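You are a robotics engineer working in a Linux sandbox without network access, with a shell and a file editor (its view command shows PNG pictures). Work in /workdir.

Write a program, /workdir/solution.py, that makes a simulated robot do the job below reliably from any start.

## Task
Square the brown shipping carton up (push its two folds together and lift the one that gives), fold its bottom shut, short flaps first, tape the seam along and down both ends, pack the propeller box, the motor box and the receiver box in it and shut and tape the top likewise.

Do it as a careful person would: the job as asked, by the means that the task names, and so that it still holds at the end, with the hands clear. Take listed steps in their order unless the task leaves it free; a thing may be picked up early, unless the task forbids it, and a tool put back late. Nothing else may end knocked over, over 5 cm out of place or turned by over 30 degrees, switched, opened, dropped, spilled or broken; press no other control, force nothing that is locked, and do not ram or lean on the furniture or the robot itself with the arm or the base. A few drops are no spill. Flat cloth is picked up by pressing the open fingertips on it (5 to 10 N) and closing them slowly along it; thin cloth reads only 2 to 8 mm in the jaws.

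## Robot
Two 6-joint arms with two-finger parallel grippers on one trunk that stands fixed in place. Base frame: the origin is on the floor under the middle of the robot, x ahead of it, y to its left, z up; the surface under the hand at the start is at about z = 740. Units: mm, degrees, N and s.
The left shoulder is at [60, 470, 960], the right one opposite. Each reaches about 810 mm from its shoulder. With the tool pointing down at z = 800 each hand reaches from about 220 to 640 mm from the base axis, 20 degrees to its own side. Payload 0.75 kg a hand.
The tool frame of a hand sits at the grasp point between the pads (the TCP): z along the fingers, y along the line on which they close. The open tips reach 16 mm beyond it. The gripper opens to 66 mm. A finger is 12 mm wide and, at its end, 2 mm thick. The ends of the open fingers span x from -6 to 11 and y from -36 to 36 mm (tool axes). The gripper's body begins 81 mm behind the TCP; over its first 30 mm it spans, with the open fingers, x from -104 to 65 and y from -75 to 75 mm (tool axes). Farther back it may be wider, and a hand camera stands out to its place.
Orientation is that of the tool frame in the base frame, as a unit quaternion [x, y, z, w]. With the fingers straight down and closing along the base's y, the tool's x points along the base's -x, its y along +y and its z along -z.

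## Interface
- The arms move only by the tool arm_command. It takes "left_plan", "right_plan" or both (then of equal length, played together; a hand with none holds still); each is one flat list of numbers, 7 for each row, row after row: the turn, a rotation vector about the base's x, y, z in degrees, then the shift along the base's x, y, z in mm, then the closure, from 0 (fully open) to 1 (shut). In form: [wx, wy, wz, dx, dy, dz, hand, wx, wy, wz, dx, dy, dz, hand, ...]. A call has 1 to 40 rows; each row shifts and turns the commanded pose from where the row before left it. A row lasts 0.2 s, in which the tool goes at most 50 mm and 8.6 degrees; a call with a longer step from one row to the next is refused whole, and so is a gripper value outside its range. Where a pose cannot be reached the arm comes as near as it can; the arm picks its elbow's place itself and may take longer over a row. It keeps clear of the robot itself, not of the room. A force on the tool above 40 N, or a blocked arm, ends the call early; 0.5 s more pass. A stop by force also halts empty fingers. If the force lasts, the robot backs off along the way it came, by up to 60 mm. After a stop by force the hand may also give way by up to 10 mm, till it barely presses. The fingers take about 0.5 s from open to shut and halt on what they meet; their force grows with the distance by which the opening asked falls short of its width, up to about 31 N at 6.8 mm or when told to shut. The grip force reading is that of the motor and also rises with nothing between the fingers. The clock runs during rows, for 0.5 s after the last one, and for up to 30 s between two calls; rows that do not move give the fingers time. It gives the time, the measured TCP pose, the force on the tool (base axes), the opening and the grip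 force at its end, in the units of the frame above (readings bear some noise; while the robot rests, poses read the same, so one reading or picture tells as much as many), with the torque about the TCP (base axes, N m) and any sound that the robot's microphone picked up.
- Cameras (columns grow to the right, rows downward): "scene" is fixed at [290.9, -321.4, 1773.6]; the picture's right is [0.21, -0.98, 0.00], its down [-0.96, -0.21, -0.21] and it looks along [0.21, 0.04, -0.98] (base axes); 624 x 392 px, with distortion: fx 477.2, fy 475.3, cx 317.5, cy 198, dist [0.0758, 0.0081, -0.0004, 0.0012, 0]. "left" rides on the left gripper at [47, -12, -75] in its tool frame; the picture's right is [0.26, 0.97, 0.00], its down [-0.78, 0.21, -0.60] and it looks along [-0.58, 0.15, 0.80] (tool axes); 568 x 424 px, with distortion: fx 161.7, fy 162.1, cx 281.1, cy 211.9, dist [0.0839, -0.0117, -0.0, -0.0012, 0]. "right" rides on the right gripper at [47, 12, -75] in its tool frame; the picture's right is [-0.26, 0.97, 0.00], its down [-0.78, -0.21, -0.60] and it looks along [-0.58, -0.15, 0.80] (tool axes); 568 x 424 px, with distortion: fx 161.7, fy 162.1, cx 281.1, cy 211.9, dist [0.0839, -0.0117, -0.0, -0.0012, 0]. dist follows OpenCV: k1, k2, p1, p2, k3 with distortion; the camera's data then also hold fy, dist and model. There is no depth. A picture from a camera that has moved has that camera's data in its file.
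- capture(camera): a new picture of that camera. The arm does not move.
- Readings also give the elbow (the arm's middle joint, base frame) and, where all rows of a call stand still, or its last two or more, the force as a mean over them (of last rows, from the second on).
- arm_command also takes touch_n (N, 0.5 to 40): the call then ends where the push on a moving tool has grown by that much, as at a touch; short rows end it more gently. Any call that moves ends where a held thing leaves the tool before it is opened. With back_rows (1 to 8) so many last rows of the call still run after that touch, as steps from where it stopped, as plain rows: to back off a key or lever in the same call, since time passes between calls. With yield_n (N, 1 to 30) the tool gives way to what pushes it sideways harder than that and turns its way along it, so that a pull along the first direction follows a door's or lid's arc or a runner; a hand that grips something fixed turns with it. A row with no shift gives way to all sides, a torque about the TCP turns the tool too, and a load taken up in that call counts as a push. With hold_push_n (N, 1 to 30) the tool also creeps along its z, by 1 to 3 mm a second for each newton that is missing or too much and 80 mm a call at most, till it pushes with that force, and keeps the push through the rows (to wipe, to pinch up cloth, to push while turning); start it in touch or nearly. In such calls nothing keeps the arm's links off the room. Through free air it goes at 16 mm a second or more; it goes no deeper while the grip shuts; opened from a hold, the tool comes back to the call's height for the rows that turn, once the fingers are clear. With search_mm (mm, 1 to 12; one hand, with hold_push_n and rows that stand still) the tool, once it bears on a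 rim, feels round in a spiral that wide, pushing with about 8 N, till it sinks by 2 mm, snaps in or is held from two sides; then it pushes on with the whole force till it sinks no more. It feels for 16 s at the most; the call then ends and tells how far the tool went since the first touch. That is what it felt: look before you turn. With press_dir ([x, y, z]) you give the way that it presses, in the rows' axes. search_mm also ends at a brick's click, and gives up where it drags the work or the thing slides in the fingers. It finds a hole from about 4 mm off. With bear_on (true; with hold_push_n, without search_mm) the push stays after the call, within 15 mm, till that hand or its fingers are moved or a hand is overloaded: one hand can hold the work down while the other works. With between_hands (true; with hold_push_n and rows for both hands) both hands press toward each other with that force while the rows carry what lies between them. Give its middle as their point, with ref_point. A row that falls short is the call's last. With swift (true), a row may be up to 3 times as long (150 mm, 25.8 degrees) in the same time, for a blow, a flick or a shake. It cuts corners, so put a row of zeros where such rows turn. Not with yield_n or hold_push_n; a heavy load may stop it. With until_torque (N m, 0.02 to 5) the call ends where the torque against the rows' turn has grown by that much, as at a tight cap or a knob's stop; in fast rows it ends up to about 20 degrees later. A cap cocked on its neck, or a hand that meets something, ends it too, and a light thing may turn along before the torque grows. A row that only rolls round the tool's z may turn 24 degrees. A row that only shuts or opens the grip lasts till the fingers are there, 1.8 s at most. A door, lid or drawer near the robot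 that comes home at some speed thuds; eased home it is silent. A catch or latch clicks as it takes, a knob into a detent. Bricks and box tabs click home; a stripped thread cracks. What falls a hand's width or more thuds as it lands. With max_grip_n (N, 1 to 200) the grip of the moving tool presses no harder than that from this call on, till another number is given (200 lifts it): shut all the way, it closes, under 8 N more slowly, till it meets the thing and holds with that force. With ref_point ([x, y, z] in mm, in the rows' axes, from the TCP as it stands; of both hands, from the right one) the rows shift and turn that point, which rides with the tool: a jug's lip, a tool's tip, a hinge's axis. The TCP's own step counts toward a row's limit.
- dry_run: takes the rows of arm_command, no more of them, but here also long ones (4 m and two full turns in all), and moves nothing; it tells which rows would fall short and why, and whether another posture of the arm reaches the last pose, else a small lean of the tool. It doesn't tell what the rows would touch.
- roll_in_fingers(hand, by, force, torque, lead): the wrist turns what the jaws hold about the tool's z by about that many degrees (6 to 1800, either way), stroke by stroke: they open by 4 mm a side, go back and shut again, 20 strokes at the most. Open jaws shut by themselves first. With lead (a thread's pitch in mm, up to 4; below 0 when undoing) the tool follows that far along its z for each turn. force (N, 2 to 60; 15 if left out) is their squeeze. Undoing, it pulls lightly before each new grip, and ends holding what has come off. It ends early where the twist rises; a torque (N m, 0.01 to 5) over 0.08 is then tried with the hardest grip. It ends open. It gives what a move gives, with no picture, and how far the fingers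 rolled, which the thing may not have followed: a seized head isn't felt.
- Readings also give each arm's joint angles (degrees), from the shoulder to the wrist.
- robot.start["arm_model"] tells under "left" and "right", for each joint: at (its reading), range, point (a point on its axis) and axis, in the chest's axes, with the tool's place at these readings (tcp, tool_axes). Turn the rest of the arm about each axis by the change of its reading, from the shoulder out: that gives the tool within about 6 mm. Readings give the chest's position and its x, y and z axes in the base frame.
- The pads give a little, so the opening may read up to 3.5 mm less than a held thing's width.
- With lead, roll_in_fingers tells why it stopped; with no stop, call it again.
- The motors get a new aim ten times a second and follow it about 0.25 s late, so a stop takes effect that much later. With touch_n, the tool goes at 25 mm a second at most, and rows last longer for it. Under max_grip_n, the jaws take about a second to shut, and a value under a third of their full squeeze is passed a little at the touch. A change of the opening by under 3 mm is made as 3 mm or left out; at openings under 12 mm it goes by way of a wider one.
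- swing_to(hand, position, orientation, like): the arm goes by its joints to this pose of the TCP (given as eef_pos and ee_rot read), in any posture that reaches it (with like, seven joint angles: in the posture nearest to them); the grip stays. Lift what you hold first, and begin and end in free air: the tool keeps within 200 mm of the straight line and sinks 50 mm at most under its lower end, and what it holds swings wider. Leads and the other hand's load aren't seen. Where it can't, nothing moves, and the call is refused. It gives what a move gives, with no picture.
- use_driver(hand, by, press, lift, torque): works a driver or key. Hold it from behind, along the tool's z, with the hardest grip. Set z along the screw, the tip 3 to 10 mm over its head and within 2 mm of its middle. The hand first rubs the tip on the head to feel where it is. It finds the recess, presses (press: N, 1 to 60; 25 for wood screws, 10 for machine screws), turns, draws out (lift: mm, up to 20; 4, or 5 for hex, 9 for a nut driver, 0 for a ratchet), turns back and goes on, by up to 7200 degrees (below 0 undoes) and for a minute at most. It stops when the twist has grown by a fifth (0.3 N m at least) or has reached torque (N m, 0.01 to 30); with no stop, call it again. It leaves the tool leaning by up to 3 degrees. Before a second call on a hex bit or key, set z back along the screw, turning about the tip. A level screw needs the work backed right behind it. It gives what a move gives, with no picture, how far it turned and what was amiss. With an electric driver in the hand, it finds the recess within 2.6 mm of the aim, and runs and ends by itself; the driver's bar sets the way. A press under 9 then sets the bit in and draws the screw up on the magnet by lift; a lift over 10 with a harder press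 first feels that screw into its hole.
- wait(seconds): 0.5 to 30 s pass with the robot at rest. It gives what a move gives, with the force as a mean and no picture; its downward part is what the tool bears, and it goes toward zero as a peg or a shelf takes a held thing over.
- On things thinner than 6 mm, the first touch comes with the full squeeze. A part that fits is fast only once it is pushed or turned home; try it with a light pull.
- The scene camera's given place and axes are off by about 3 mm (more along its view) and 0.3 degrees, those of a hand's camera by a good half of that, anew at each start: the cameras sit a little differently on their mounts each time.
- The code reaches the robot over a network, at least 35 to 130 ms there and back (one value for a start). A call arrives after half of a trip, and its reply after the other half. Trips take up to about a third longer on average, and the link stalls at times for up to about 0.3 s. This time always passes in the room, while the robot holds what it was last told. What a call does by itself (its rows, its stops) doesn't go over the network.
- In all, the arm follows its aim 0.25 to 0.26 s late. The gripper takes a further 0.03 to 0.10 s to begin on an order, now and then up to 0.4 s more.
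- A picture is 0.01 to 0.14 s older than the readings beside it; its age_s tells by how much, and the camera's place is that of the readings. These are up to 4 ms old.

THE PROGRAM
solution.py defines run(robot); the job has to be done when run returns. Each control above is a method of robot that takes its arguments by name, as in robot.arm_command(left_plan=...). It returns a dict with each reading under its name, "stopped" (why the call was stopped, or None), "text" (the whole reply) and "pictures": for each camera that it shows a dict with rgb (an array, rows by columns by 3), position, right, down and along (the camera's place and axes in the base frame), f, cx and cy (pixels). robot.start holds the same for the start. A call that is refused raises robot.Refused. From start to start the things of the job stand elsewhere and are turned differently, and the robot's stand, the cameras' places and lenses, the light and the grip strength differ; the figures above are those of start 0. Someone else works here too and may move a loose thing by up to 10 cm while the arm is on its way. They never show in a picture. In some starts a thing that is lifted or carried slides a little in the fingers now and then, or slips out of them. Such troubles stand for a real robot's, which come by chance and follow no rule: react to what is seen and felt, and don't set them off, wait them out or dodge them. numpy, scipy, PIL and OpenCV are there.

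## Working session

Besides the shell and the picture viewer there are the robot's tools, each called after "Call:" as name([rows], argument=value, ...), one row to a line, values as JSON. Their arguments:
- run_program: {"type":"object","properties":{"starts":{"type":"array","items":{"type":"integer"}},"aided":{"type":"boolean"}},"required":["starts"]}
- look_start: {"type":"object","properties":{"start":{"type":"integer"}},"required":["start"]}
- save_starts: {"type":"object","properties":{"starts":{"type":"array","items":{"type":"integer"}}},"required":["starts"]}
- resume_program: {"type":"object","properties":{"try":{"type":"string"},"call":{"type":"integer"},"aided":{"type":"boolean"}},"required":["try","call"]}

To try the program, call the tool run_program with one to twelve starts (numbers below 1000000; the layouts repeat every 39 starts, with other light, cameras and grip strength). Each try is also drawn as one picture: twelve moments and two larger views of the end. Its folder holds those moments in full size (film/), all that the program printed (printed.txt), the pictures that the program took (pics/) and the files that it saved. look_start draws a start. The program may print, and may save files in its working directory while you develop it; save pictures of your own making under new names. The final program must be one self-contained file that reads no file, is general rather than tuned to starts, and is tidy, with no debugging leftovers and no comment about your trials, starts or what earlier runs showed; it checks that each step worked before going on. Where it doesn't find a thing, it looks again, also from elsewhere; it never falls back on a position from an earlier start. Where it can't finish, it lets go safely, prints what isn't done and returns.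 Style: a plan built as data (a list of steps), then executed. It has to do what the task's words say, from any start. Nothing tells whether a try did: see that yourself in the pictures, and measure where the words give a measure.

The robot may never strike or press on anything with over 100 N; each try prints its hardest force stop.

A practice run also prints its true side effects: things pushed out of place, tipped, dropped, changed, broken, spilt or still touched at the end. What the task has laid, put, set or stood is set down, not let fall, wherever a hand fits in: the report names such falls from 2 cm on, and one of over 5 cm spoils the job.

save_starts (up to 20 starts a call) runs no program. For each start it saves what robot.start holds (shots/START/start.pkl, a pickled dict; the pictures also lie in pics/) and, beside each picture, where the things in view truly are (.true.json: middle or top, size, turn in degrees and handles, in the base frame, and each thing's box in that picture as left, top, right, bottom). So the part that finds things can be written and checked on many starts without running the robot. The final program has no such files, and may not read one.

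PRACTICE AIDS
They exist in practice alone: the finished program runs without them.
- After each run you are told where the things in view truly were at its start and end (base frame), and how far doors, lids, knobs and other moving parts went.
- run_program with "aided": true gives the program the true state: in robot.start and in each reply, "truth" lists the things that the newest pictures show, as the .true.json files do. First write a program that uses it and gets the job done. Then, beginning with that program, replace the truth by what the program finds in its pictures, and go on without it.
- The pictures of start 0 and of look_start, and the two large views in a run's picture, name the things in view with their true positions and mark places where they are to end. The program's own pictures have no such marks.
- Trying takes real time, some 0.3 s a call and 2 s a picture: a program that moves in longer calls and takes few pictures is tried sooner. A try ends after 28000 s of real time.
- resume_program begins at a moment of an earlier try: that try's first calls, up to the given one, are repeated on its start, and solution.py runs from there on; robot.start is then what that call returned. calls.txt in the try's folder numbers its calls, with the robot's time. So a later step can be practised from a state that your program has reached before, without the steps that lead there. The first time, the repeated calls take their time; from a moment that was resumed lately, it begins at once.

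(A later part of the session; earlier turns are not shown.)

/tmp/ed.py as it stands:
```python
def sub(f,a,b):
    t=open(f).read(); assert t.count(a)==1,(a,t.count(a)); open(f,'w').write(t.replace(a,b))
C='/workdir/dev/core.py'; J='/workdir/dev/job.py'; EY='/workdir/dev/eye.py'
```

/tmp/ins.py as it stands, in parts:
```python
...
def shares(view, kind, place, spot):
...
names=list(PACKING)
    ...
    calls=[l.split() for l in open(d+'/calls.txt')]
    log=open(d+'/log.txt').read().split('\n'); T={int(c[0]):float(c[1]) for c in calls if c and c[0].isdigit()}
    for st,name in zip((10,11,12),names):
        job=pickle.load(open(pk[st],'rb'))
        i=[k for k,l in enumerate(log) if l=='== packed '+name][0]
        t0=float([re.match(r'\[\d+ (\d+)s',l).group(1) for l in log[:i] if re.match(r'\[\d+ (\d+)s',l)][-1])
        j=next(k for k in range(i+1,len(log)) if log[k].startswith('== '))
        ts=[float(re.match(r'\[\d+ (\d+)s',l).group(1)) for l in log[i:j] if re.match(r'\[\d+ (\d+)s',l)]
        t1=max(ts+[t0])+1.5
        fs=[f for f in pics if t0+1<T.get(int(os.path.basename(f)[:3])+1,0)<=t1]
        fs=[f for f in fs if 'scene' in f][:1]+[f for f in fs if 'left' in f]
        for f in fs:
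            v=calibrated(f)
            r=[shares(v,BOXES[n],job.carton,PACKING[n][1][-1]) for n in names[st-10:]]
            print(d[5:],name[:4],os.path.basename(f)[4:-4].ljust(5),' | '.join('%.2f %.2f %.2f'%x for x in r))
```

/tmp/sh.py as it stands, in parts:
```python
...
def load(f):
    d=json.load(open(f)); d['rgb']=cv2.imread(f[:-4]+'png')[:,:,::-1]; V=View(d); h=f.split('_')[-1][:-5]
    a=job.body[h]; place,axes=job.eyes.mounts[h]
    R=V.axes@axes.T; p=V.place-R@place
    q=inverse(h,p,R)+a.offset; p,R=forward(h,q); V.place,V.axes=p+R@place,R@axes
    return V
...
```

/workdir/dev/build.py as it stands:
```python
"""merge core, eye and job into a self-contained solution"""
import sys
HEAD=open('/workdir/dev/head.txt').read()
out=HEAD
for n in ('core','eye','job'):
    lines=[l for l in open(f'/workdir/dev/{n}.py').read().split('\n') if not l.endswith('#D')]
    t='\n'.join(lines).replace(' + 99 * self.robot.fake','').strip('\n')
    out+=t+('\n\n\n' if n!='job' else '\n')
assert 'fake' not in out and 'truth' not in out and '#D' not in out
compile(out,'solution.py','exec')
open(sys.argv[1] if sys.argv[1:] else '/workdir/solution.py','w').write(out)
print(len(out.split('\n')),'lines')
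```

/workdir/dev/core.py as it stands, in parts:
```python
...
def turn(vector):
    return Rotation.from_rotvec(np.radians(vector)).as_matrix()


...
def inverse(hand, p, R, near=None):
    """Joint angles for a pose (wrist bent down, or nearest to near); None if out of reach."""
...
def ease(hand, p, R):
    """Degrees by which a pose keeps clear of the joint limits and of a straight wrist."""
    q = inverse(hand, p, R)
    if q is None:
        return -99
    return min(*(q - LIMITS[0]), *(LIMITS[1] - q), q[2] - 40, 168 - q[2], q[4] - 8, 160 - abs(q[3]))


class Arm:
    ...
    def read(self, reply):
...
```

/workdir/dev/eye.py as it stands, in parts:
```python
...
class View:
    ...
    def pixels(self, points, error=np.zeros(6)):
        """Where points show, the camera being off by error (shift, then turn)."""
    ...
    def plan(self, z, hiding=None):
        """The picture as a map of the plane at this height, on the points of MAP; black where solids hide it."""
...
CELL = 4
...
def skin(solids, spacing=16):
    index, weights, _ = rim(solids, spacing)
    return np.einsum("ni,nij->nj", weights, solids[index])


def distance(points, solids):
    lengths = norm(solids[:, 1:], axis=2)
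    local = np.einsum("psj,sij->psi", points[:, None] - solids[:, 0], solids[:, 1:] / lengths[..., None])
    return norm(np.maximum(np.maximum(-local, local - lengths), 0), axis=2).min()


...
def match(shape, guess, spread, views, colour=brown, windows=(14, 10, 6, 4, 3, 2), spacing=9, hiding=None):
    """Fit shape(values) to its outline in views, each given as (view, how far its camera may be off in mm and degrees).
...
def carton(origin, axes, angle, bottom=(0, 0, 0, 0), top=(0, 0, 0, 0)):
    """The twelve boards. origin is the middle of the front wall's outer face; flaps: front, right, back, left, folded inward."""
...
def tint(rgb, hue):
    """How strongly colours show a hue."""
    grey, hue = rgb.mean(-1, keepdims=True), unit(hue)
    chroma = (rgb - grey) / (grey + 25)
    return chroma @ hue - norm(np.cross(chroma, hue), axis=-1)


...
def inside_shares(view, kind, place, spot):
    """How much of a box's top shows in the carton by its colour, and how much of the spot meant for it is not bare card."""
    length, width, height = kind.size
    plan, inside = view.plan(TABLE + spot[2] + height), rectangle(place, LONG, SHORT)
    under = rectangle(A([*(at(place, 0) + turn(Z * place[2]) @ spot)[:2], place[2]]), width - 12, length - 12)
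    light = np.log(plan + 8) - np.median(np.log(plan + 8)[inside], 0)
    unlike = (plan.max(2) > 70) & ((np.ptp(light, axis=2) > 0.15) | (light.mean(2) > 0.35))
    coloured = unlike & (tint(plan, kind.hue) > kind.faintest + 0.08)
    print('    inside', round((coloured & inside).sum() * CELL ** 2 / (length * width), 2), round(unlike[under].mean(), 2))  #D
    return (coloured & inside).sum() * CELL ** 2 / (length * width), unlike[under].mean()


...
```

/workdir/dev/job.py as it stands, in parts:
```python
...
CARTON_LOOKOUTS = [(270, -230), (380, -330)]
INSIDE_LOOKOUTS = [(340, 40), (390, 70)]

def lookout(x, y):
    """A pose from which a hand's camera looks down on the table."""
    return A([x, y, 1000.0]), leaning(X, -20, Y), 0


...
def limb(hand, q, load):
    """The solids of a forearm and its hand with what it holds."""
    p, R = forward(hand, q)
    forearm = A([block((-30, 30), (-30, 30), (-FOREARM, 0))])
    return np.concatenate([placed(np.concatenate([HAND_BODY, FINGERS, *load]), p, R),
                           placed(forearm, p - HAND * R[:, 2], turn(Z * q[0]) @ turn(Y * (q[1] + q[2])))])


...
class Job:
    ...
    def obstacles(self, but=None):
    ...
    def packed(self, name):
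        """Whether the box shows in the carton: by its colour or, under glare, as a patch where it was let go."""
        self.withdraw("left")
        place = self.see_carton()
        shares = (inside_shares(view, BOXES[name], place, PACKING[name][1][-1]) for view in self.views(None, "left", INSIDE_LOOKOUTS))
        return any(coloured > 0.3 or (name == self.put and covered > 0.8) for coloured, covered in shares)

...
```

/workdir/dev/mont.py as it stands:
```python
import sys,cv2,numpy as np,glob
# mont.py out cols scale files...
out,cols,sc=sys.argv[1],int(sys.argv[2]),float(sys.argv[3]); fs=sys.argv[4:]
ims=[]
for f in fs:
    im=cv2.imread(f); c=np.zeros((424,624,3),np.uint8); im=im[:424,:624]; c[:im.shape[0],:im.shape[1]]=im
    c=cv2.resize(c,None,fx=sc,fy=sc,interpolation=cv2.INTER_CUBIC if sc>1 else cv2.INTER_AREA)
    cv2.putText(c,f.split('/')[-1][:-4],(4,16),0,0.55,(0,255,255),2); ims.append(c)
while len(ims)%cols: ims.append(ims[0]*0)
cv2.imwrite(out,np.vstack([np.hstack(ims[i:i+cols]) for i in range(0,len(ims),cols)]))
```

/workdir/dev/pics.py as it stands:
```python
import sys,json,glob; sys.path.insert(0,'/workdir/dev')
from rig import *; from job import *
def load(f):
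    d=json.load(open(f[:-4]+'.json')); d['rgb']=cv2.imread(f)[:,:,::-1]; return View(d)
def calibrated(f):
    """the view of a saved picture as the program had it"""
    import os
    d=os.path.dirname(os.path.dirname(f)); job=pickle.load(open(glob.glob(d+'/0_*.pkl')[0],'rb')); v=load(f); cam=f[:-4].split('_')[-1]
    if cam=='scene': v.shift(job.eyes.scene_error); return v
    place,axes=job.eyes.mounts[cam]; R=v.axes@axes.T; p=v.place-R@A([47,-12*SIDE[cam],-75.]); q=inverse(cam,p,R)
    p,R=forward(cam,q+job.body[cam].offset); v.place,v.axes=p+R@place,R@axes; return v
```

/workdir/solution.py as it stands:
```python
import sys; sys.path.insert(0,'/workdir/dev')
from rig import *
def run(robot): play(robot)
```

```bash
cd /workdir && python3 - <<'E'
s=open('/tmp/ins.py').read()
s=s[:s.index("    log=open")]+'''    log=open(d+'/log.txt').read().split('\\n'); caps=[int(c[0]) for c in calls if c and c[-1]=='capture']
    pics=[f for f in pics if not os.path.basename(f).startswith('000')]
    if len(caps)!=len(pics): print(d,len(caps),len(pics)); continue
    num=lambda ls:[int(re.match(r'\\[(\\d+) ',l).group(1)) for l in ls if re.match(r'\\[\\d+ \\d+s',l)]
    for st,name in zip((10,11,12),names):
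        job=pickle.load(open(pk[st],'rb'))
        i=[k for k,l in enumerate(log) if l=='== packed '+name][0]
        j=next(k for k in range(i+1,len(log)) if log[k].startswith('== '))
        a,b=num(log[:i])[-1],num(log[j:])[0]
        fs=[f for c,f in zip(caps,pics) if a<c<b]
        fs=[f for f in fs if 'scene' in f][:1]+[f for f in fs if 'left' in f]
        for f in fs:
            v=calibrated(f)
            r=[shares(v,BOXES[n],job.carton,PACKING[n][1][-1]) for n in names[st-10:]]
            print(d[5:],name[:4],os.path.basename(f)[4:-4].ljust(5),' | '.join('%.2f %.2f %.2f'%x for x in r))
'''
open('/tmp/ins.py','w').write(s)
E
python3 /tmp/ins.py 2>&1 | sort -k2,2 -k3,3 -s | cut -c10- > /tmp/ins.txt; grep -v moto /tmp/ins.txt; grep moto /tmp/ins.txt | awk '{print $4,$5,$6}' | tr '\n' ';'
```

```text
100 prop left  0.68 0.39 0.68 | 1.00 0.00 0.98
29 prop left  0.77 0.36 0.74 | 1.00 0.00 0.97
32 prop left  0.79 0.32 0.70 | 1.00 0.00 0.94
10 prop scene 1.00 0.97 1.00 | 1.00 0.00 0.99
11 prop scene 1.00 0.00 0.97 | 1.00 0.00 0.96
13 prop scene 1.00 1.01 1.00 | 1.00 0.00 0.98
15 prop scene 1.00 0.29 0.99 | 1.00 0.00 0.97
17 prop scene 1.00 0.00 1.00 | 1.00 0.00 0.91
18 prop scene 1.00 0.90 1.00 | 1.00 0.00 1.00
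4 prop scene 1.00 0.77 1.00 | 0.98 0.00 0.92
6 prop scene 1.00 0.88 0.99 | 1.00 0.00 0.99
30 prop scene 1.00 0.00 0.96 | 1.00 0.00 0.98
33 prop scene 1.00 0.96 1.00 | 1.00 0.00 0.99
35 prop scene 1.00 0.95 1.00 | 1.00 0.00 0.95
37 prop scene 1.00 0.69 0.82 | 1.00 0.00 0.90
42 prop scene 1.00 0.00 1.00 | 1.00 0.00 1.00
48 prop scene 1.00 0.70 1.00 | 1.00 0.00 0.93
53 prop scene 1.00 1.03 0.99 | 1.00 0.00 0.99
61 prop scene 1.00 0.89 1.00 | 1.00 0.00 1.00
100 prop scene 0.00 0.00 0.00 | 0.26 0.00 0.02
110 prop scene 0.73 0.54 0.73 | 0.91 0.00 0.91
114 prop scene 0.63 0.57 0.63 | 0.73 0.00 0.72
115 prop scene 0.44 0.34 0.44 | 0.84 0.00 0.68
29 prop scene 0.00 0.00 0.00 | 0.30 0.00 0.04
32 prop scene 0.25 0.23 0.25 | 0.74 0.00 0.48
34 prop scene 0.84 0.77 0.84 | 0.89 0.00 0.89
36 prop scene 0.72 0.62 0.72 | 0.95 0.00 0.90
55 prop scene 1.00 0.00 1.00 | 1.00 0.00 0.99
75 prop scene 0.72 0.61 0.72 | 0.88 0.00 0.67
30 rece left  1.00 0.00 0.00 | 0.82 0.00 0.00 | 1.00 0.00 0.86
100 rece left  0.97 0.41 0.96 | 0.70 0.00 0.00 | 1.00 0.00 0.78
110 rece left  1.00 0.09 1.00 | 0.74 0.00 0.00 | 1.00 0.00 0.82
29 rece left  1.00 0.19 1.00 | 0.76 0.00 0.05 | 1.00 0.00 0.88
10 rece scene 1.00 0.50 1.00 | 0.97 0.00 0.05 | 0.98 0.00 0.96
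11 rece scene 1.00 0.00 1.00 | 1.00 0.00 0.00 | 1.00 0.00 0.71
13 rece scene 1.00 0.00 1.00 | 1.00 0.00 0.00 | 1.00 0.00 0.76
15 rece scene 1.00 0.00 1.00 | 1.00 0.00 0.00 | 1.00 0.00 0.74
17 rece scene 1.00 0.00 1.00 | 1.00 0.00 0.07 | 1.00 0.00 0.60
18 rece scene 1.00 0.59 1.00 | 1.00 0.00 0.00 | 1.00 0.00 0.98
4 rece scene 1.00 0.50 1.00 | 0.97 0.00 0.00 | 1.00 0.00 0.78
6 rece scene 1.00 0.00 1.00 | 1.00 0.00 0.00 | 1.00 0.00 0.89
30 rece scene 1.00 0.00 0.00 | 1.00 0.00 0.00 | 1.00 0.00 0.00
33 rece scene 1.00 0.00 1.00 | 1.00 0.00 0.00 | 1.00 0.00 0.84
35 rece scene 1.00 0.76 1.00 | 1.00 0.00 0.86 | 1.00 0.00 1.00
37 rece scene 1.00 0.00 1.00 | 1.00 0.00 0.00 | 1.00 0.00 0.93
42 rece scene 1.00 0.08 1.00 | 1.00 0.00 0.02 | 1.00 0.00 0.75
48 rece scene 1.00 0.00 1.00 | 1.00 0.00 0.00 | 1.00 0.00 0.79
53 rece scene 1.00 0.03 1.00 | 1.00 0.00 0.00 | 1.00 0.00 0.88
61 rece scene 1.00 0.75 1.00 | 1.00 0.00 0.00 | 1.00 0.00 0.89
100 rece scene 0.00 0.00 0.00 | 0.00 0.00 0.00 | 0.26 0.00 0.02
110 rece scene 0.44 0.30 0.44 | 0.56 0.00 0.56 | 0.84 0.00 0.84
114 rece scene 0.95 0.67 0.95 | 0.50 0.00 0.36 | 0.74 0.00 0.64
115 rece scene 0.55 0.48 0.55 | 0.34 0.00 0.31 | 0.85 0.00 0.70
29 rece scene 0.00 0.00 0.00 | 0.00 0.00 0.00 | 0.30 0.00 0.05
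32 rece scene 0.40 0.33 0.40 | 0.12 0.00 0.03 | 0.78 0.00 0.48
34 rece scene 1.00 0.92 1.00 | 0.83 0.00 0.46 | 0.90 0.00 0.89
36 rece scene 1.00 0.93 1.00 | 0.70 0.00 0.32 | 0.97 0.00 0.80
55 rece scene 1.00 0.00 1.00 | 1.00 0.00 0.00 | 1.00 0.00 0.76
75 rece scene 0.43 0.34 0.43 | 0.64 0.00 0.54 | 0.87 0.00 0.68
0.99 0.78 0.99;1.00 0.89 1.00;1.00 0.93 1.00;1.00 0.88 1.00;1.00 0.93 1.00;1.00 0.87 1.00;1.00 0.81 1.00;1.00 0.87 1.00;1.00 0.98 1.00;1.00 0.90 1.00;1.00 0.94 1.00;1.00 0.88 1.00;1.00 0.91 1.00;1.00 0.91 1.00;1.00 0.92 1.00;1.00 0.97 1.00;1.00 0.88 1.00;1.00 0.97 1.00;0.26 0.23 0.26;1.00 0.90 1.00;1.00 0.95 1.00;1.00 1.12 1.00;0.30 0.25 0.30;0.85 0.74 0.85;1.00 1.16 1.00;1.00 1.20 1.00;1.00 0.88 1.00;1.00 0.93 1.00;
```

```bash
cd /workdir && python3 - <<'E'
import sys; sys.path.insert(0,'dev')
from pics import *
for x in (300,340,370,390,410):
  print(x,[round(ease('left',*lookout(x,y)[:2])) for y in (-20,0,20,40,70,100)])
job=pickle.load(open('runs/100_start32/11_333.pkl','rb'))
v=calibrated('runs/100_start32/pics/349_left.png')
place,axes=job.eyes.mounts['left']
for x,y in ((340,40),(340,0),(320,0),(360,20),(370,40),(390,70),(370,10)):
  p,R,_=lookout(x,y); v.place,v.axes=p+R@place,R@axes
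  pts=A([at(job.carton,TABLE+35)+turn(Z*job.carton[2])@[a,b,0] for a,b in ((47,70),(47,-70),(-50,70),(-50,-70))])
  print(x,y,v.place.round(),v.pixels(pts).round().tolist(), distance(skin(limb('left',inverse('left',p,R),[]),20),job.obstacles()))
E
```

```text
300 [-99, -99, -3, 7, 19, 27]
340 [-99, -99, -99, -11, 7, 18]
370 [-99, -99, -99, -99, -8, 7]
390 [-99, -99, -99, -99, -99, -2]
410 [-99, -99, -99, -99, -99, -18]
340 40 [ 320.   28. 1088.] [[211.0, 157.0], [288.0, 177.0], [204.0, 209.0], [276.0, 224.0]] 87.30678016385293Traceback (most recent call last):
  File "<stdin>", line 11, in <module>
  File "/workdir/dev/job.py", line 74, in limb
    p, R = forward(hand, q)
           ~~~~~~~^^^^^^^^^
  File "/workdir/dev/core.py", line 91, in forward
    upper = turn(Z * q[0]) @ turn(Y * q[1])
                     ~^^^
TypeError: 'NoneType' object is not subscriptable
```

```bash
cd /workdir && cp dev/job.py dev/job_100.py && cp dev/eye.py dev/eye_100.py && python3 - <<'E'
exec(open('/tmp/ed.py').read())
sub(J,"INSIDE_LOOKOUTS = [(340, 40), (390, 70)]","INSIDE_LOOKOUTS = [(340, 40), (300, 25)]")
sub(J,"any(coloured > 0.3 or","any(coloured > 0.15 or")
sub(EY,"""    unlike = (plan.max(2) > 70) & ((np.ptp(light, axis=2) > 0.15) | (light.mean(2) > 0.35))
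    coloured = unlike & (tint(plan, kind.hue) > kind.faintest + 0.08)
    print('    inside', round((coloured & inside).sum() * CELL ** 2 / (length * width), 2), round(unlike[under].mean(), 2))  #D
    return (coloured & inside).sum() * CELL ** 2 / (length * width), unlike[under].mean()
""","""    lit = plan.max(2) > 70  # not hidden by a finger
    unlike = lit & ((np.ptp(light, axis=2) > 0.15) | (light.mean(2) > 0.35))
    coloured = inside & unlike & (tint(plan, kind.hue) > kind.faintest + 0.08)
    print('    inside', round(coloured.sum() * CELL ** 2 / (length * width), 2), round(unlike[under].mean() / max(lit[under].mean(), 0.6), 2))  #D
    return coloured.sum() * CELL ** 2 / (length * width), unlike[under].mean() / max(lit[under].mean(), 0.6)
""")
E
python3 - <<'E'
s=open('/tmp/ins.py').read()
s=s.replace("r=[shares(v,","r=[inside_shares(v,").replace("'%.2f %.2f %.2f'","'%.2f %.2f'")
open('/tmp/ins2.py','w').write(s)
E
python3 /tmp/ins2.py | grep -v inside | grep -E "left|100_" | grep -v moto | cut -c10- | sort -k2,3 -s
grep -n -i "stop\|force\|N " runs/090_start61/log.txt | head; 
```

```text
100 prop left  0.39 0.99 | 0.00 0.98
29 prop left  0.36 0.97 | 0.00 0.97
32 prop left  0.32 0.89 | 0.00 0.94
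100 prop scene 0.00 0.00 | 0.00 0.03
110 prop scene 0.54 0.99 | 0.00 0.99
114 prop scene 0.59 0.99 | 0.00 0.99
115 prop scene 0.37 0.77 | 0.00 0.81
29 prop scene 0.00 0.00 | 0.00 0.08
32 prop scene 0.24 0.45 | 0.00 0.61
34 prop scene 0.77 0.87 | 0.00 1.00
36 prop scene 0.63 0.78 | 0.00 0.95
55 prop scene 0.00 1.00 | 0.00 0.99
75 prop scene 0.63 0.97 | 0.00 0.77
30 rece left  0.00 0.00 | 0.00 0.00 | 0.00 0.86
100 rece left  0.41 0.98 | 0.00 0.00 | 0.00 0.78
110 rece left  0.09 1.00 | 0.00 0.01 | 0.00 0.82
29 rece left  0.19 1.00 | 0.00 0.06 | 0.00 0.88
100 rece scene 0.00 0.00 | 0.00 0.00 | 0.00 0.05
110 rece scene 0.30 0.80 | 0.00 0.98 | 0.00 1.00
114 rece scene 0.68 1.00 | 0.00 0.67 | 0.00 0.87
115 rece scene 0.50 1.00 | 0.01 0.54 | 0.00 0.82
29 rece scene 0.00 0.00 | 0.00 0.00 | 0.00 0.11
32 rece scene 0.33 0.62 | 0.00 0.10 | 0.00 0.59
34 rece scene 0.92 1.00 | 0.00 0.60 | 0.00 0.99
36 rece scene 0.93 1.00 | 0.00 0.36 | 0.00 0.82
55 rece scene 0.00 1.00 | 0.00 0.00 | 0.00 0.76
75 rece scene 0.34 0.86 | 0.00 0.78 | 0.00 0.78
17:   gun [ 479.9 -520.2  -13.1] 1.0 [[475.0, -531.0, 769.0], -15.0]
88:#### 4 open the flat carton
131:#### 5 square the carton up
145:   carton [ 351.7   31.4 -132.6   90.8    1.1   -1.5  -25.3    1.1] 0.92
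166:   carton [ 354.3   32.5 -131.2   87.7    1.1   98.4  -25.6   90. ] 0.81
178:   carton [ 373.6 -104.2 -199.7   87.7   -0.2  100.3  -28.    88.1] 0.84
198:   carton [ 374.4 -105.4 -200.3   88.2   90.    90.    90.    90. ] 0.74
202:   gun [ 479.9 -521.7  -12.9] 0.92 [[475.0, -531.0, 769.0], -15.0]
272:   gun [ 479.4 -499.    10.1] 0.86 [[476.0, -510.0, 769.0], 8.0]
276:   carton [ 373.5 -106.7 -199.1   87.6   89.8   90.    90.    90. ] 0.84
```

```bash
cd /workdir && grep -nE '^\[[0-9]+ [0-9]+s\] [a-zA-Z]' runs/090_start61/log.txt | cut -c1-200 | head; n=$(grep -nE '^\[[0-9]+ [0-9]+s\] (the|a |force|[a-z]+ [a-z]+ )' runs/090_start61/log.txt | head -1 | cut -d: -f1); echo $n; sed -n "$((n-22)),$((n+12))p" runs/090_start61/log.txt | cut -c1-190
```

```text
218:[183 329s] rip R p[524 -149 1078] e[-3 4 0] r[0 -1 1] F[17 4 -2] w22
220:[185 330s] rip R p[510 -145 1096] e[-4 5 -1] r[0 -2 2] F[19 4 -1] w22
222:[187 332s] rip R p[487 -141 1116] e[-2 2 1] r[0 -1 2] F[16 5 -1] w22
228:[193 337s] rip R p[407 -111 1122] e[-6 2 2] r[0 0 1] F[7 6 3] w22
235:[200 345s] rip R p[358 -89 1110] e[-8 3 1] r[0 -1 2] F[6 6 5] w22
237:[202 348s] rip R p[305 -71 1090] e[-8 2 0] r[-1 -1 2] F[2 1 6] w22
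239:[204 350s] rip R p[261 -58 1081] e[-8 1 0] r[-1 -1 2] F[3 1 6] w22
241:[206 352s] rip R p[225 -44 1079] e[-7 0 1] r[-1 0 2] F[1 -6 2] w22
243:[208 354s] rip R p[190 -32 1074] e[-9 -1 0] r[-1 -1 2] F[3 -7 1] w22
245:[210 355s] rip R p[157 -21 1068] e[-7 -1 1] r[-2 -1 2] F[3 -7 1] w22
441
#### 14 shut and tape the top
== slide seam
[357 648s]  R p[464 -72 926] e[-4 1 -9] r[-1 1 0] F[-15 -10 -3] w66
[358 650s]  R p[470 -73 936] e[3 0 0] r[0 0 0] F[-5 -3 -4] w66
    glimpse [ 0.1 -0.  -0.   0. ] 0.95
[360 651s]  R p[452 -59 895] e[0 -1 -6] r[0 1 0] F[16 12 -1] w66
[361 652s]  R p[453 -59 900] e[1 -1 -2] r[0 0 0] F[14 11 -2] w66
[362 653s]  R p[453 -57 907] e[1 1 5] r[0 0 0] F[0 0 -4] w66
[363 654s]  R p[452 -57 903] e[0 1 2] r[0 0 0] F[5 5 1] w2
[364 658s]  R p[327 -221 904] e[-2 -2 2] r[1 -1 0] F[7 5 0] w2
[365 660s]  R p[328 -221 906] e[-2 -2 4] r[1 -1 0] F[6 6 -2] w46
[366 661s]  R p[321 -244 937] e[-1 -5 2] r[1 -1 0] F[2 2 -5] w46
[367 663s]  R p[239 -440 1051] e[-1 0 1] r[1 -1 0] F[0 0 -5] w46
   carton [ 368.   -99.5 -199.5   92.5  -27.3   90.   -31.9   90. ] 0.93
== fold_long
[369 669s]  L p[360 50 837] e[-1 -3 -5] r[0 0 0] F[-6 6 2] w66
[370 673s]  R p[267 -269 864] e[0 -1 -2] r[0 0 1] F[3 0 1] w66
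    glimpse [ 0.2  0.4  0.  -0.1] 0.91
[372 674s]  L p[348 20 838] e[-1 -1 -3] r[0 0 0] F[-6 6 3] w66 R p[274 -245 867] e[-1 0 1] r[0 0 0] F[-4 -4 1] w66
[373 675s]  L p[351 22 841] e[1 1 -1] r[0 0 0] F[-2 0 -4] w66
[374 676s]  L p[350 16 843] e[3 1 2] r[0 0 0] F[-5 4 2] w66 R p[279 -237 880] e[1 0 4] r[0 -1 0] F[0 -1 -6] w66
[375 679s]  L p[347 12 845] e[0 -4 4] r[0 0 0] F[0 6 0] w66 R p[300 -170 892] e[-2 1 2] r[1 0 0] F[-7 -10 1] w65
[376 681s] stopped in row 7 (right hand): the force on the tool passed  L p[352 18 843] e[0 0 0] r[0 0 0] F[-3 3 1] w66 R p[311 -142 871] e[0 0 0] r[0 0 0] F[4 3 4] w66
shut and tape the top: stopped in row 7 (right hand): the force on the tool passed its limit at 40 N (the readings are from after the stop); the commanded pose is now the measured one
[377 682s]  L p[355 17 846] e[3 -1 4] r[-1 0 0] F[-2 4 -4] w66
[378 684s]  L p[364 33 916] e[7 -1 5] r[-1 0 0] F[1 2 -6] w66
[379 685s]  R p[309 -140 882] e[-2 3 10] r[1 -1 -1] F[5 4 0] w66
[380 688s]  R p[302 -146 955] e[-5 6 11] r[2 -1 0] F[0 0 -6] w66
[381 693s]  L p[241 437 1068] e[1 -3 18] r[1 -2 0] F[5 -1 4] w66
[382 696s]  R p[239 -434 1061] e[-1 6 11] r[2 -2 0] F[4 2 4] w66
== sealed
   carton [ 369.7  -96.9 -197.3   92.5  -22.1   90.   -18.1   90. ] 0.83
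== slide seam
== fold_long
[384 701s]  L p[365 62 841] e[8 7 0] r[-1 0 2] F[-7 6 2] w66
```

```bash
cd /workdir && sed -n 463,476p runs/090_start61/log.txt | cut -c1-190; sed -n 476,486p runs/090_start61/log.txt | cut -c1-190; for r in runs/100_start34 runs/090_start53 runs/090_start48; do grep -n -A9 "== fold_long" $r/log.txt | tail -2 | cut -c1-170; done; ls runs/090_start61/pics/*scene.png | xargs -n1 basename | tail -14 | tr '\n' ' '
```

```text
    truth [393.0, -24.0, 792.0] -16.0 90 BBF=90 fBF=90 LBF=90 BTF=90 fTF=30 LTF=93 RTF=93 BW=92 LW=88 RW=88
[395 719s]  L p[331 -47 895] e[8 4 -7] r[1 0 1] F[-6 13 5] w66 R p[312 -151 848] e[-1 -2 0] r[0 0 1] F[-3 -4 16] w66
    truth [393.0, -25.0, 792.0] -16.0 90 BBF=90 fBF=90 LBF=90 BTF=90 fTF=59 LTF=93 RTF=93 BW=92 LW=88 RW=88
[397 722s]  L p[314 -84 861] e[0 -2 -1] r[0 0 1] F[-1 1 9] w66 R p[312 -150 848] e[-1 -2 0] r[0 0 1] F[1 0 20] w66
    truth [393.0, -24.0, 792.0] -16.0 90 BBF=90 fBF=90 LBF=90 BTF=90 fTF=88 LTF=93 RTF=93 BW=92 LW=88 RW=88
[399 722s]  L p[313 -84 861] e[-1 -3 -1] r[0 0 0] F[4 -8 18] w66 R p[313 -150 848] e[-1 -1 0] r[0 0 1] F[-5 -4 -1] w66
[400 724s]  R p[301 -191 922] e[0 -4 -6] r[-1 1 1] F[0 0 -6] w66
[401 726s]  R p[241 -439 1051] e[1 1 1] r[0 1 1] F[3 2 3] w66
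   carton [ 370.7  -99.1 -195.9   92.3   90.    90.    90.    90. ] 0.81
== take_gun
[403 734s]  R p[405 -526 848] e[-6 3 -4] r[0 2 0] F[2 0 3] w66
[404 735s]  R p[407 -527 850] e[-4 2 -2] r[0 2 -1] F[-4 2 2] w66
   gun [ 480.  -498.7   10. ] 0.86 [[476.0, -510.0, 769.0], 8.0]
[406 736s]  R p[408 -529 849] e[-4 -1 -3] r[0 2 -1] F[-6 1 1] w66
[406 736s]  R p[408 -529 849] e[-4 -1 -3] r[0 2 -1] F[-6 1 1] w66
[407 737s]  R p[407 -528 848] e[-5 0 -4] r[0 2 -1] F[-2 2 1] w66
[408 738s]  R p[406 -529 848] e[-6 -1 -4] r[1 2 -1] F[-1 2 1] w66
[409 740s]  R p[427 -529 760] e[-5 -4 -2] r[0 1 -2] F[-5 1 5] w66
[410 741s]  R p[430 -525 761] e[-2 -1 -1] r[0 1 0] F[-4 3 5] w66
[411 743s]  R p[431 -526 761] e[-1 -2 -1] r[0 1 0] F[-5 2 3] w22
[412 748s]  R p[491 -517 958] e[0 -2 -4] r[0 1 0] F[3 -1 -7] w22
      ro [-410  310  165] slip [ 1 -1 -5 -0 10 -2] 0.49 true [-414  317  158] psi -85 cant 56
== tape
[414 756s]  R p[517 -267 1035] e[2 -3 -1] r[2 2 1] F[-8 -1 -4] w22
[415 758s]  R p[553 -143 992] e[2 -3 -4] r[0 1 1] F[-12 -5 -4] w22
449-[383 711s]  L p[351 12 843] e[1 -2 2] r[0 0 0] F[6 0 -1] w66 R p[302 -172 888] e[-2 -1 -2] r[0 1 0] F[-6 -10 2] w66
450-[384 713s]  L p[350 16 839] e[0 2 -2] r[0 0 0] F[0 0 2] w66 R p[311 -149 849] e[-1 0 1] r[0 0 0] F[-8 -9 14] w66
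438-[373 702s]  L p[349 10 841] e[2 0 0] r[0 0 0] F[4 -3 -4] w66 R p[276 -245 877] e[0 -1 1] r[0 0 0] F[-1 -2 -5] w66
439-[374 704s]  L p[346 7 844] e[0 -3 3] r[0 0 0] F[4 1 -6] w66 R p[298 -178 886] e[-2 -2 -4] r[0 1 0] F[-7 -9 3] w65
427-[361 641s]  L p[348 12 842] e[0 -2 1] r[0 0 0] F[-1 6 0] w66 R p[301 -175 886] e[-3 -2 -4] r[-1 1 0] F[-7 -10 3] w66
428-[362 643s]  L p[348 15 839] e[0 1 -2] r[0 0 0] F[2 -1 2] w66 R p[309 -152 848] e[-2 -1 0] r[0 1 0] F[-6 -8 15] w66
386_scene.png 389_scene.png 398_scene.png 401_scene.png 413_scene.png 417_scene.png 424_scene.png 426_scene.png 428_scene.png 432_scene.png 511_scene.png 512_scene.png 519_scene.png 531_scene.png 
```

```bash
cd /workdir && sed -n 452,463p runs/090_start61/log.txt | cut -c1-190; grep -n "truth" runs/090_start61/log.txt | tail -8 | head -3 | cut -c1-160;  P=runs/090_start61/pics; python3 dev/mont.py v/a.png 2 1.2 $P/398_scene.png $P/401_scene.png $P/413_scene.png $P/417_scene.png
```

```text
== fold_long
[384 701s]  L p[365 62 841] e[8 7 0] r[-1 0 2] F[-7 6 2] w66
[385 703s]  L p[358 57 841] e[2 1 0] r[0 0 0] F[-9 7 1] w66
[386 706s]  R p[271 -261 877] e[-7 -1 -1] r[-1 1 0] F[2 0 3] w66
    glimpse [-0.  -0.   0.1 -0.2] 0.82
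[388 708s]  L p[347 24 841] e[1 1 0] r[0 0 0] F[-7 6 3] w66 R p[286 -236 877] e[0 0 -1] r[0 0 0] F[-4 -5 2] w66
[389 709s]  L p[346 17 841] e[1 0 0] r[0 0 0] F[-6 8 2] w66 R p[289 -228 887] e[0 -1 1] r[0 0 0] F[0 -1 -6] w66
[390 711s]  L p[339 9 845] e[-6 -8 4] r[-1 0 0] F[-4 7 2] w66 R p[305 -172 885] e[-1 -2 -4] r[0 1 1] F[-6 -7 1] w66
[391 713s]  L p[345 17 840] e[0 0 -2] r[0 0 0] F[0 0 2] w66 R p[312 -151 848] e[-1 -3 0] r[0 0 1] F[-8 -9 16] w66
[392 715s]  L p[359 54 902] e[2 -2 -4] r[0 0 0] F[1 -2 -5] w66 R p[312 -152 848] e[-1 -3 0] r[-1 0 1] F[1 0 21] w66
[393 718s]  L p[336 -21 914] e[3 -1 -4] r[0 0 1] F[-6 11 2] w66 R p[312 -150 848] e[-1 -2 0] r[0 0 1] F[-6 -9 14] w66
    truth [393.0, -24.0, 792.0] -16.0 90 BBF=90 fBF=90 LBF=90 BTF=90 fTF=30 LTF=93 RTF=93 BW=92 LW=88 RW=88
190:    truth [407.0, -35.0, 876.0] 160.0 90 BBF=90 fBF=23 LBF=92 RBF=94 BW=92 LW=88 RW=88
192:    truth [407.0, -35.0, 876.0] 160.0 90 BBF=90 fBF=54 LBF=92 RBF=94 BW=92 LW=88 RW=88
194:    truth [407.0, -37.0, 876.0] 160.0 90 BBF=90 fBF=90 LBF=92 RBF=94 BTF=2 BW=92 LW=88 RW=88
```

View /workdir/v/a.png

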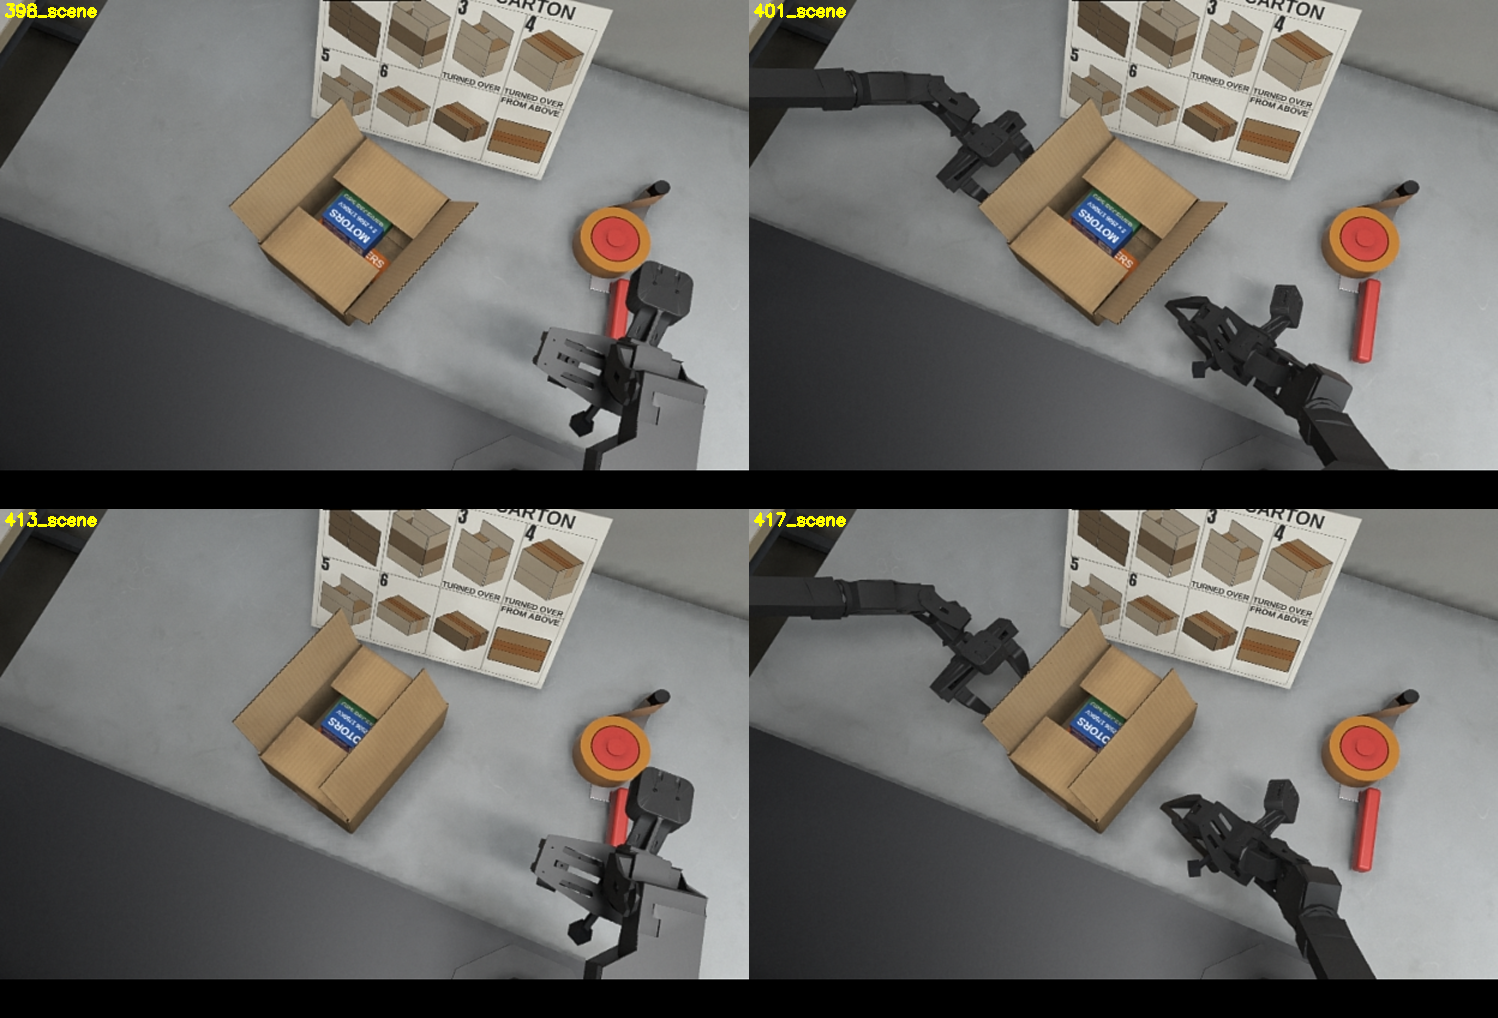

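```bash
cd /workdir && python3 dev/build.py && wc solution.py && python3 -m pyflakes solution.py 2>&1 | head; python3 - <<'E'
import ast,re
s=open('/workdir/solution.py').read(); t=ast.parse(s)
names=[n.name for n in ast.walk(t) if isinstance(n,(ast.FunctionDef,ast.ClassDef))]
for n in t.body:
    if isinstance(n,ast.Assign):
        for x in ast.walk(n.targets[0]):
            if isinstance(x,ast.Name): names.append(x.id)
    if isinstance(n,(ast.Import,ast.ImportFrom)): names+= [a.asname or a.name for a in n.names]
print([n for n in names if len(re.findall(r'\b'+n+r'\b',s))<2])
print([l for l in s.split('\n') if re.search(r'print\(|truth|fake|#D|open\(|\.tr\(',l)])
print(max(len(l) for l in s.split('\n')))
E
sed -n 1,300p solution.py
```

```text
1994 lines
 1993 13224 99238 solution.py
python3.13: No module named pyflakes
['run', '__getitem__']
['    def pull_open(self):', '            print(f"{stage.title}: it did not work")', '            print(f"{stage.title}: {trouble}")', '            print("Not done:", "; ".join(left.title for left in PLAN[index:]))', '        print("Done:", stage.title)']
149
"""Square a flat carton up, shut and tape its bottom, pack three boxes in it, and shut and tape its top.

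The work is the list PLAN at the end of this file. Units are mm, degrees and N, in the robot's base frame.
"""
import math
import re
from collections import namedtuple
from contextlib import suppress
from itertools import chain, product

import cv2
import numpy as np
from scipy.optimize import least_squares
from scipy.spatial.transform import Rotation

A = np.array
X, Y, Z = np.eye(3)
norm = np.linalg.norm
TABLE = 740.0
HANDS = ("left", "right")


class Trouble(Exception):
    """A step did not work."""


# ---------------------------------------------------------------- geometry

def unit(v):
    return A(v, float) / norm(v)


def level(v):
    return unit(v * A([1, 1, 0]))


def cs(deg):
    return math.cos(math.radians(deg)), math.sin(math.radians(deg))


def wrap(deg, period=360):
    return (deg + period / 2) % period - period / 2


def turn(vector):
    return Rotation.from_rotvec(np.radians(vector)).as_matrix()


def rotvec(R):
    return np.degrees(Rotation.from_matrix(R).as_rotvec())


def heading(deg):
    return A([*cs(deg), 0])


def bearing(v):
    return math.degrees(math.atan2(v[1], v[0]))


def at(p, z):
    return A([p[0], p[1], z], float)


def tool(z, y):
    """Tool axes with the fingers along z, closing as nearly as possible along y."""
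    z = unit(z)
    y = unit(y - z * (y @ z))
    return np.column_stack([np.cross(y, z), y, z])


def lowest(R, width=66):
    """How far the fingertips reach below the grasp point."""
    return -min(R[2] @ [x, y * (width / 2 + 3), 16] for x in (-3, 10) for y in (-1, 1))


def leaning(toward, lean, y):
    """Tool axes that point down, the tips swung by lean toward a level direction."""
    k, s = cs(lean)
    return tool(s * toward - k * Z, y)


# ---------------------------------------------------------------- arms

SHOULDER = {"left": A([60, 470, 960.0]), "right": A([60, -470, 960.0])}
UPPER_ARM, FOREARM, HAND, TIP, SPAN = A([59.5, 0, 300]), 300.0, 199.8, 16.0, 66.0
LIMITS = A([[-175, -104, 2, -175, -105, -175], [175, 70, 178, 175, 126, 175]])
FRICTION = A([0.12, 0.58, 0.47, 0.22, 0.25, 0.18])
SAG = A([0, 0.7, 0.5, 0, 0, 0])
COMPLIANCE = A([0.8, 0.22, 0.26, 1.2, 0.4, 1.2])
NO_PUSH = np.zeros(3)


def forward(hand, q):
    upper = turn(Z * q[0]) @ turn(Y * q[1])
    fore = upper @ turn(Y * q[2])
    R = fore @ turn(Z * q[3]) @ turn(Y * q[4]) @ turn(Z * q[5])
    return SHOULDER[hand] + upper @ UPPER_ARM + FOREARM * fore[:, 2] + HAND * R[:, 2], R


def inverse(hand, p, R, near=None):
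    """Joint angles for a pose (wrist bent down, or nearest to near); None if out of reach."""
    w = p - HAND * R[:, 2] - SHOULDER[hand]
    d, up = norm(w), norm(UPPER_ARM)
    if not 100 < d < up + FOREARM - 1:
        return None
    crank = math.atan2(UPPER_ARM[0], UPPER_ARM[2])
    pitch = math.atan2(norm(w[:2]), w[2]) - math.acos((up ** 2 + d * d - FOREARM ** 2) / (2 * up * d))
    elbow = math.pi - math.acos((up ** 2 + FOREARM ** 2 - d * d) / (2 * up * FOREARM))
    arm = np.degrees([math.atan2(w[1], w[0]), pitch - crank, elbow + crank])
    M = (turn(Z * arm[0]) @ turn(Y * (arm[1] + arm[2]))).T @ R
    wrist = np.degrees([math.atan2(M[1, 2], M[0, 2]), math.acos(np.clip(M[2, 2], -1, 1)),
                        math.atan2(M[2, 1], -M[2, 0])])
    flipped = wrap(wrist * [1, -1, 1] + [180, 0, 180])
    if near is not None and abs(wrap(flipped - near[3:])).sum() < abs(wrap(wrist - near[3:])).sum():
        wrist = flipped
    return np.r_[arm, wrist]


def give(hand, q, forces):
    """By how many degrees the joints give when the hand exerts forces, each at a point in tool axes."""
    forces = [(point, force) for point, force in forces if force.any()]
    if not forces:
        return np.zeros(6)
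    poses = [forward(hand, q + step) for step in np.eye(7, 6)]
    work = A([sum((p + R @ point) @ force for point, force in forces) for p, R in poses])
    return COMPLIANCE * (work[:6] - work[6]) / math.radians(1000)


def ease(hand, p, R):
    """Degrees by which a pose keeps clear of the joint limits and of a straight wrist."""
    q = inverse(hand, p, R)
    if q is None:
        return -99
    return min(*(q - LIMITS[0]), *(LIMITS[1] - q), q[2] - 40, 168 - q[2], q[4] - 8, 160 - abs(q[3]))


class Arm:
    """One arm: its readings, and the rows that lead it to a pose despite sag and joint friction."""

    def __init__(self, hand, reply):
        self.hand, self.offset = hand, np.zeros(6)
        self.read(reply)
        self.sag, self.side, self.bent = SAG.copy(), np.zeros(6), np.zeros(6)
        self.grip, self.push, self.point, self.weight = 0.0, NO_PUSH, NO_PUSH, (NO_PUSH, NO_PUSH)
        self.astray = False  # whether a row has fallen short, so that the commanded pose is in doubt
        self.command = forward(hand, self.q - SAG)
        self.aim, self.goal = self.q, (self.p, self.R)

    def read(self, reply):
        hand = self.hand
        self.width, self.force = reply[hand + "_width"], A(reply[hand + "_wrist_force"])
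        joints = A(reply[hand + "_joint angles"])[[0, 1, 3, 4, 5, 6]]
        if hand == "left":
            joints = joints * [-1, 1, 1, -1, 1, -1]
        q = inverse(hand, A(reply[hand + "_eef_pos"]), Rotation.from_quat(reply[hand + "_ee_rot"]).as_matrix(), joints)
        self.q = (joints if q is None else q) + self.offset
        self.p, self.R = forward(hand, self.q)

    def correct(self, by):
        """Take into account that the joints truly stand by this much beyond their readings."""
        self.offset, self.q, self.aim = self.offset + by, self.q + by, self.aim + by
        self.goal = self.p, self.R = forward(self.hand, self.q)

    def solve(self, p, R, near):
        q = inverse(self.hand, p, R, near)
        if q is None or (q < LIMITS[0]).any() or (q > LIMITS[1]).any():
            raise Trouble(f"the {self.hand} hand cannot reach {p.round()}")
        return q

    def line(self, q0, p, R, steps):
        """Joint angles along the straight way from q0 to a pose."""
        p0, R0 = forward(self.hand, q0)
        way = [q0]
        for t in np.arange(1, steps + 1) / steps:
            way.append(self.solve(p0 + t * (p - p0), turn(t * rotvec(R @ R0.T)) @ R0, way[-1]))
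            if abs(way[-1] - way[-2]).max() > 60:
                raise Trouble(f"the {self.hand} wrist would whip round near {p.round()}")
        return way[1:]

    def row(self, q, grip, push):
        bent = give(self.hand, q, [(self.point, push), self.weight])
        loaded = q + bent
        self.side = np.clip(self.side + (loaded - self.aim - self.bent) / 0.08, -1, 1)
        self.aim, self.bent, self.grip, self.push = q, bent, grip, push
        (p0, R0), (p, R) = self.command, forward(self.hand, loaded - self.offset - self.sag + FRICTION * self.side)
        step = np.r_[rotvec(R @ R0.T), p - p0]
        step /= max(1, norm(step[:3]) / 8.5, norm(step[3:]) / 49)
        self.command = p0 + step[3:], turn(step[:3]) @ R0
        return [*step, grip]

    def learn(self):
        """After a move through free air: take what is left of the error for sag."""
        if self.astray:
            self.command = forward(self.hand, self.q + self.bent - self.offset - self.sag + FRICTION * self.side)
            self.aim, self.astray = self.q, False
        gain = 0.5 if norm(self.p - self.goal[0]) < 6 else 0.85
        self.sag = np.clip(self.sag + gain * wrap(self.q - self.aim) * (abs(self.side) > 0.9), SAG - 1.5, SAG + 1.5)
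        if abs(self.q[4]) < 15:
            self.sag[[3, 5]] = 0
        self.aim = self.q

    def halt(self):
        self.command, self.goal = forward(self.hand, self.q - self.offset), (self.p, self.R)
        self.aim, self.side, self.bent, self.push = self.q, np.zeros(6), np.zeros(6), NO_PUSH


class Body:
    """Both arms. A waypoint is (position, axes, closure, force to exert); None keeps what the one before had."""

    def __init__(self, robot):
        self.robot = robot
        self.arms = {hand: Arm(hand, robot.start) for hand in HANDS}
        self.heard = []

    def __getitem__(self, hand):
        return self.arms[hand]

    def rows(self, plans, speed, by_joints):
        count = max(map(len, plans.values()))
        state = {hand: (self[hand].aim, *self[hand].goal, self[hand].grip, self[hand].push) for hand in plans}
        ways = {hand: [] for hand in plans}
        for i in range(count):
            targets, steps = {}, 1
            for hand, plan in plans.items():
                q0, *old = state[hand]
                new = (*plan[min(i, len(plan) - 1)], None, None, None)
                p, R, grip, push = targets[hand] = [o if n is None else n for o, n in zip(old, new)]
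                poses = [forward(hand, q0), (p, R)]
                steps = max(steps, math.ceil(norm(push - old[3]) / 5))
                if by_joints:
                    poses = [forward(hand, q) for q in np.linspace(q0, self[hand].solve(p, R, None), 9)]
                for (p0, R0), (p1, R1) in zip(poses, poses[1:]):
                    need = max(norm(p1 - p0) / speed, norm(rotvec(R1 @ R0.T)) / min(6.5, 1.5 + speed / 4))
                    steps = max(steps, math.ceil(need * (len(poses) - 1) - 1e-3))
            for hand, (p, R, grip, push) in targets.items():
                arm, (q0, *_, push0) = self[hand], state[hand]
                way = np.linspace(q0, arm.solve(p, R, None), steps + 1)[1:] if by_joints else arm.line(q0, p, R, steps)
                ways[hand] += [(q, grip, f) for q, f in zip(way, np.linspace(push0, push, steps + 1)[1:])]
                state[hand] = way[-1], p, R, grip, push
        for hand in plans:
            self[hand].goal = state[hand][1:3]
        return {hand: [self[hand].row(*step) for step in way] for hand, way in ways.items()}

    def move(self, speed=36, hold=0, by_joints=False, free=False, **plans):
        """Play waypoints at speed mm a row."""
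        rows = self.rows({h: p if isinstance(p, list) else [p] for h, p in plans.items()}, speed, by_joints)
        for hand in rows:
            rows[hand] += [[0] * 6 + [self[hand].grip]] * hold
        reply, lost = self.play(rows)
        for hand, arm in self.arms.items():
            arm.read(reply)
            if reply["stopped"] or (lost and hand in rows):
                arm.halt()
                arm.astray = not reply["stopped"]
            elif free and hand in rows:
                arm.learn()
        if reply["stopped"] or lost:
            raise Trouble(reply["stopped"] or "the way is out of reach")

    def play(self, rows):
        """Send rows, going on after one that falls a little short. Returns the last reply and whether the way is lost."""
        done, missed, self.heard = 0, 0, []
        while True:
            reply = self.robot.arm_command(
                **{hand + "_plan": [float(v) for row in part[done:done + 40] for v in row] for hand, part in rows.items()})
            self.heard += str(reply.get("heard") or "").replace(",", " ").split()
            short = re.findall(r"(left|right) hand out of reach\D*(\d+).*?short by ([\d.]+) mm and ([\d.]+)", reply["text"])
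            for hand, _, mm, degrees in short:
                self[hand].astray, missed = True, missed + float(mm) + 3 * float(degrees) + 1
            done += int(short[0][1]) if short else 40
            if reply["stopped"] or missed > 45 or done >= max(map(len, rows.values())):
                return reply, missed > 45

    def go(self, within=2.5, **how):
        """Move through free air and make up for what is left of the error."""
        self.move(free=True, **how)
        for _ in range(2):
            off = {h: (None,) for h in HANDS if h in how and self.lag(h) > within}
            if off:
                self.move(speed=3, free=True, **off)

    def lag(self, *hands):
        """How far the worst of these hands is from where it was sent."""
        return max(norm(self[hand].p - self[hand].goal[0]) for hand in hands)

    def shift(self, hand, by, grip=None, push=None):
        """The waypoint that lies by a step from the hand's last one."""
        return self[hand].goal[0] + by, None, grip, push


LONG, SHORT, FLAP, BOARD = 240.0, 170.0, 86.5, 3.5
HINGE_LONG, HINGE_SHORT, TAPE = 50.5, 47.0, 48

# ---------------------------------------------------------------- pictures


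class View:
    """A picture with its camera. axes: columns right, down, along."""
```

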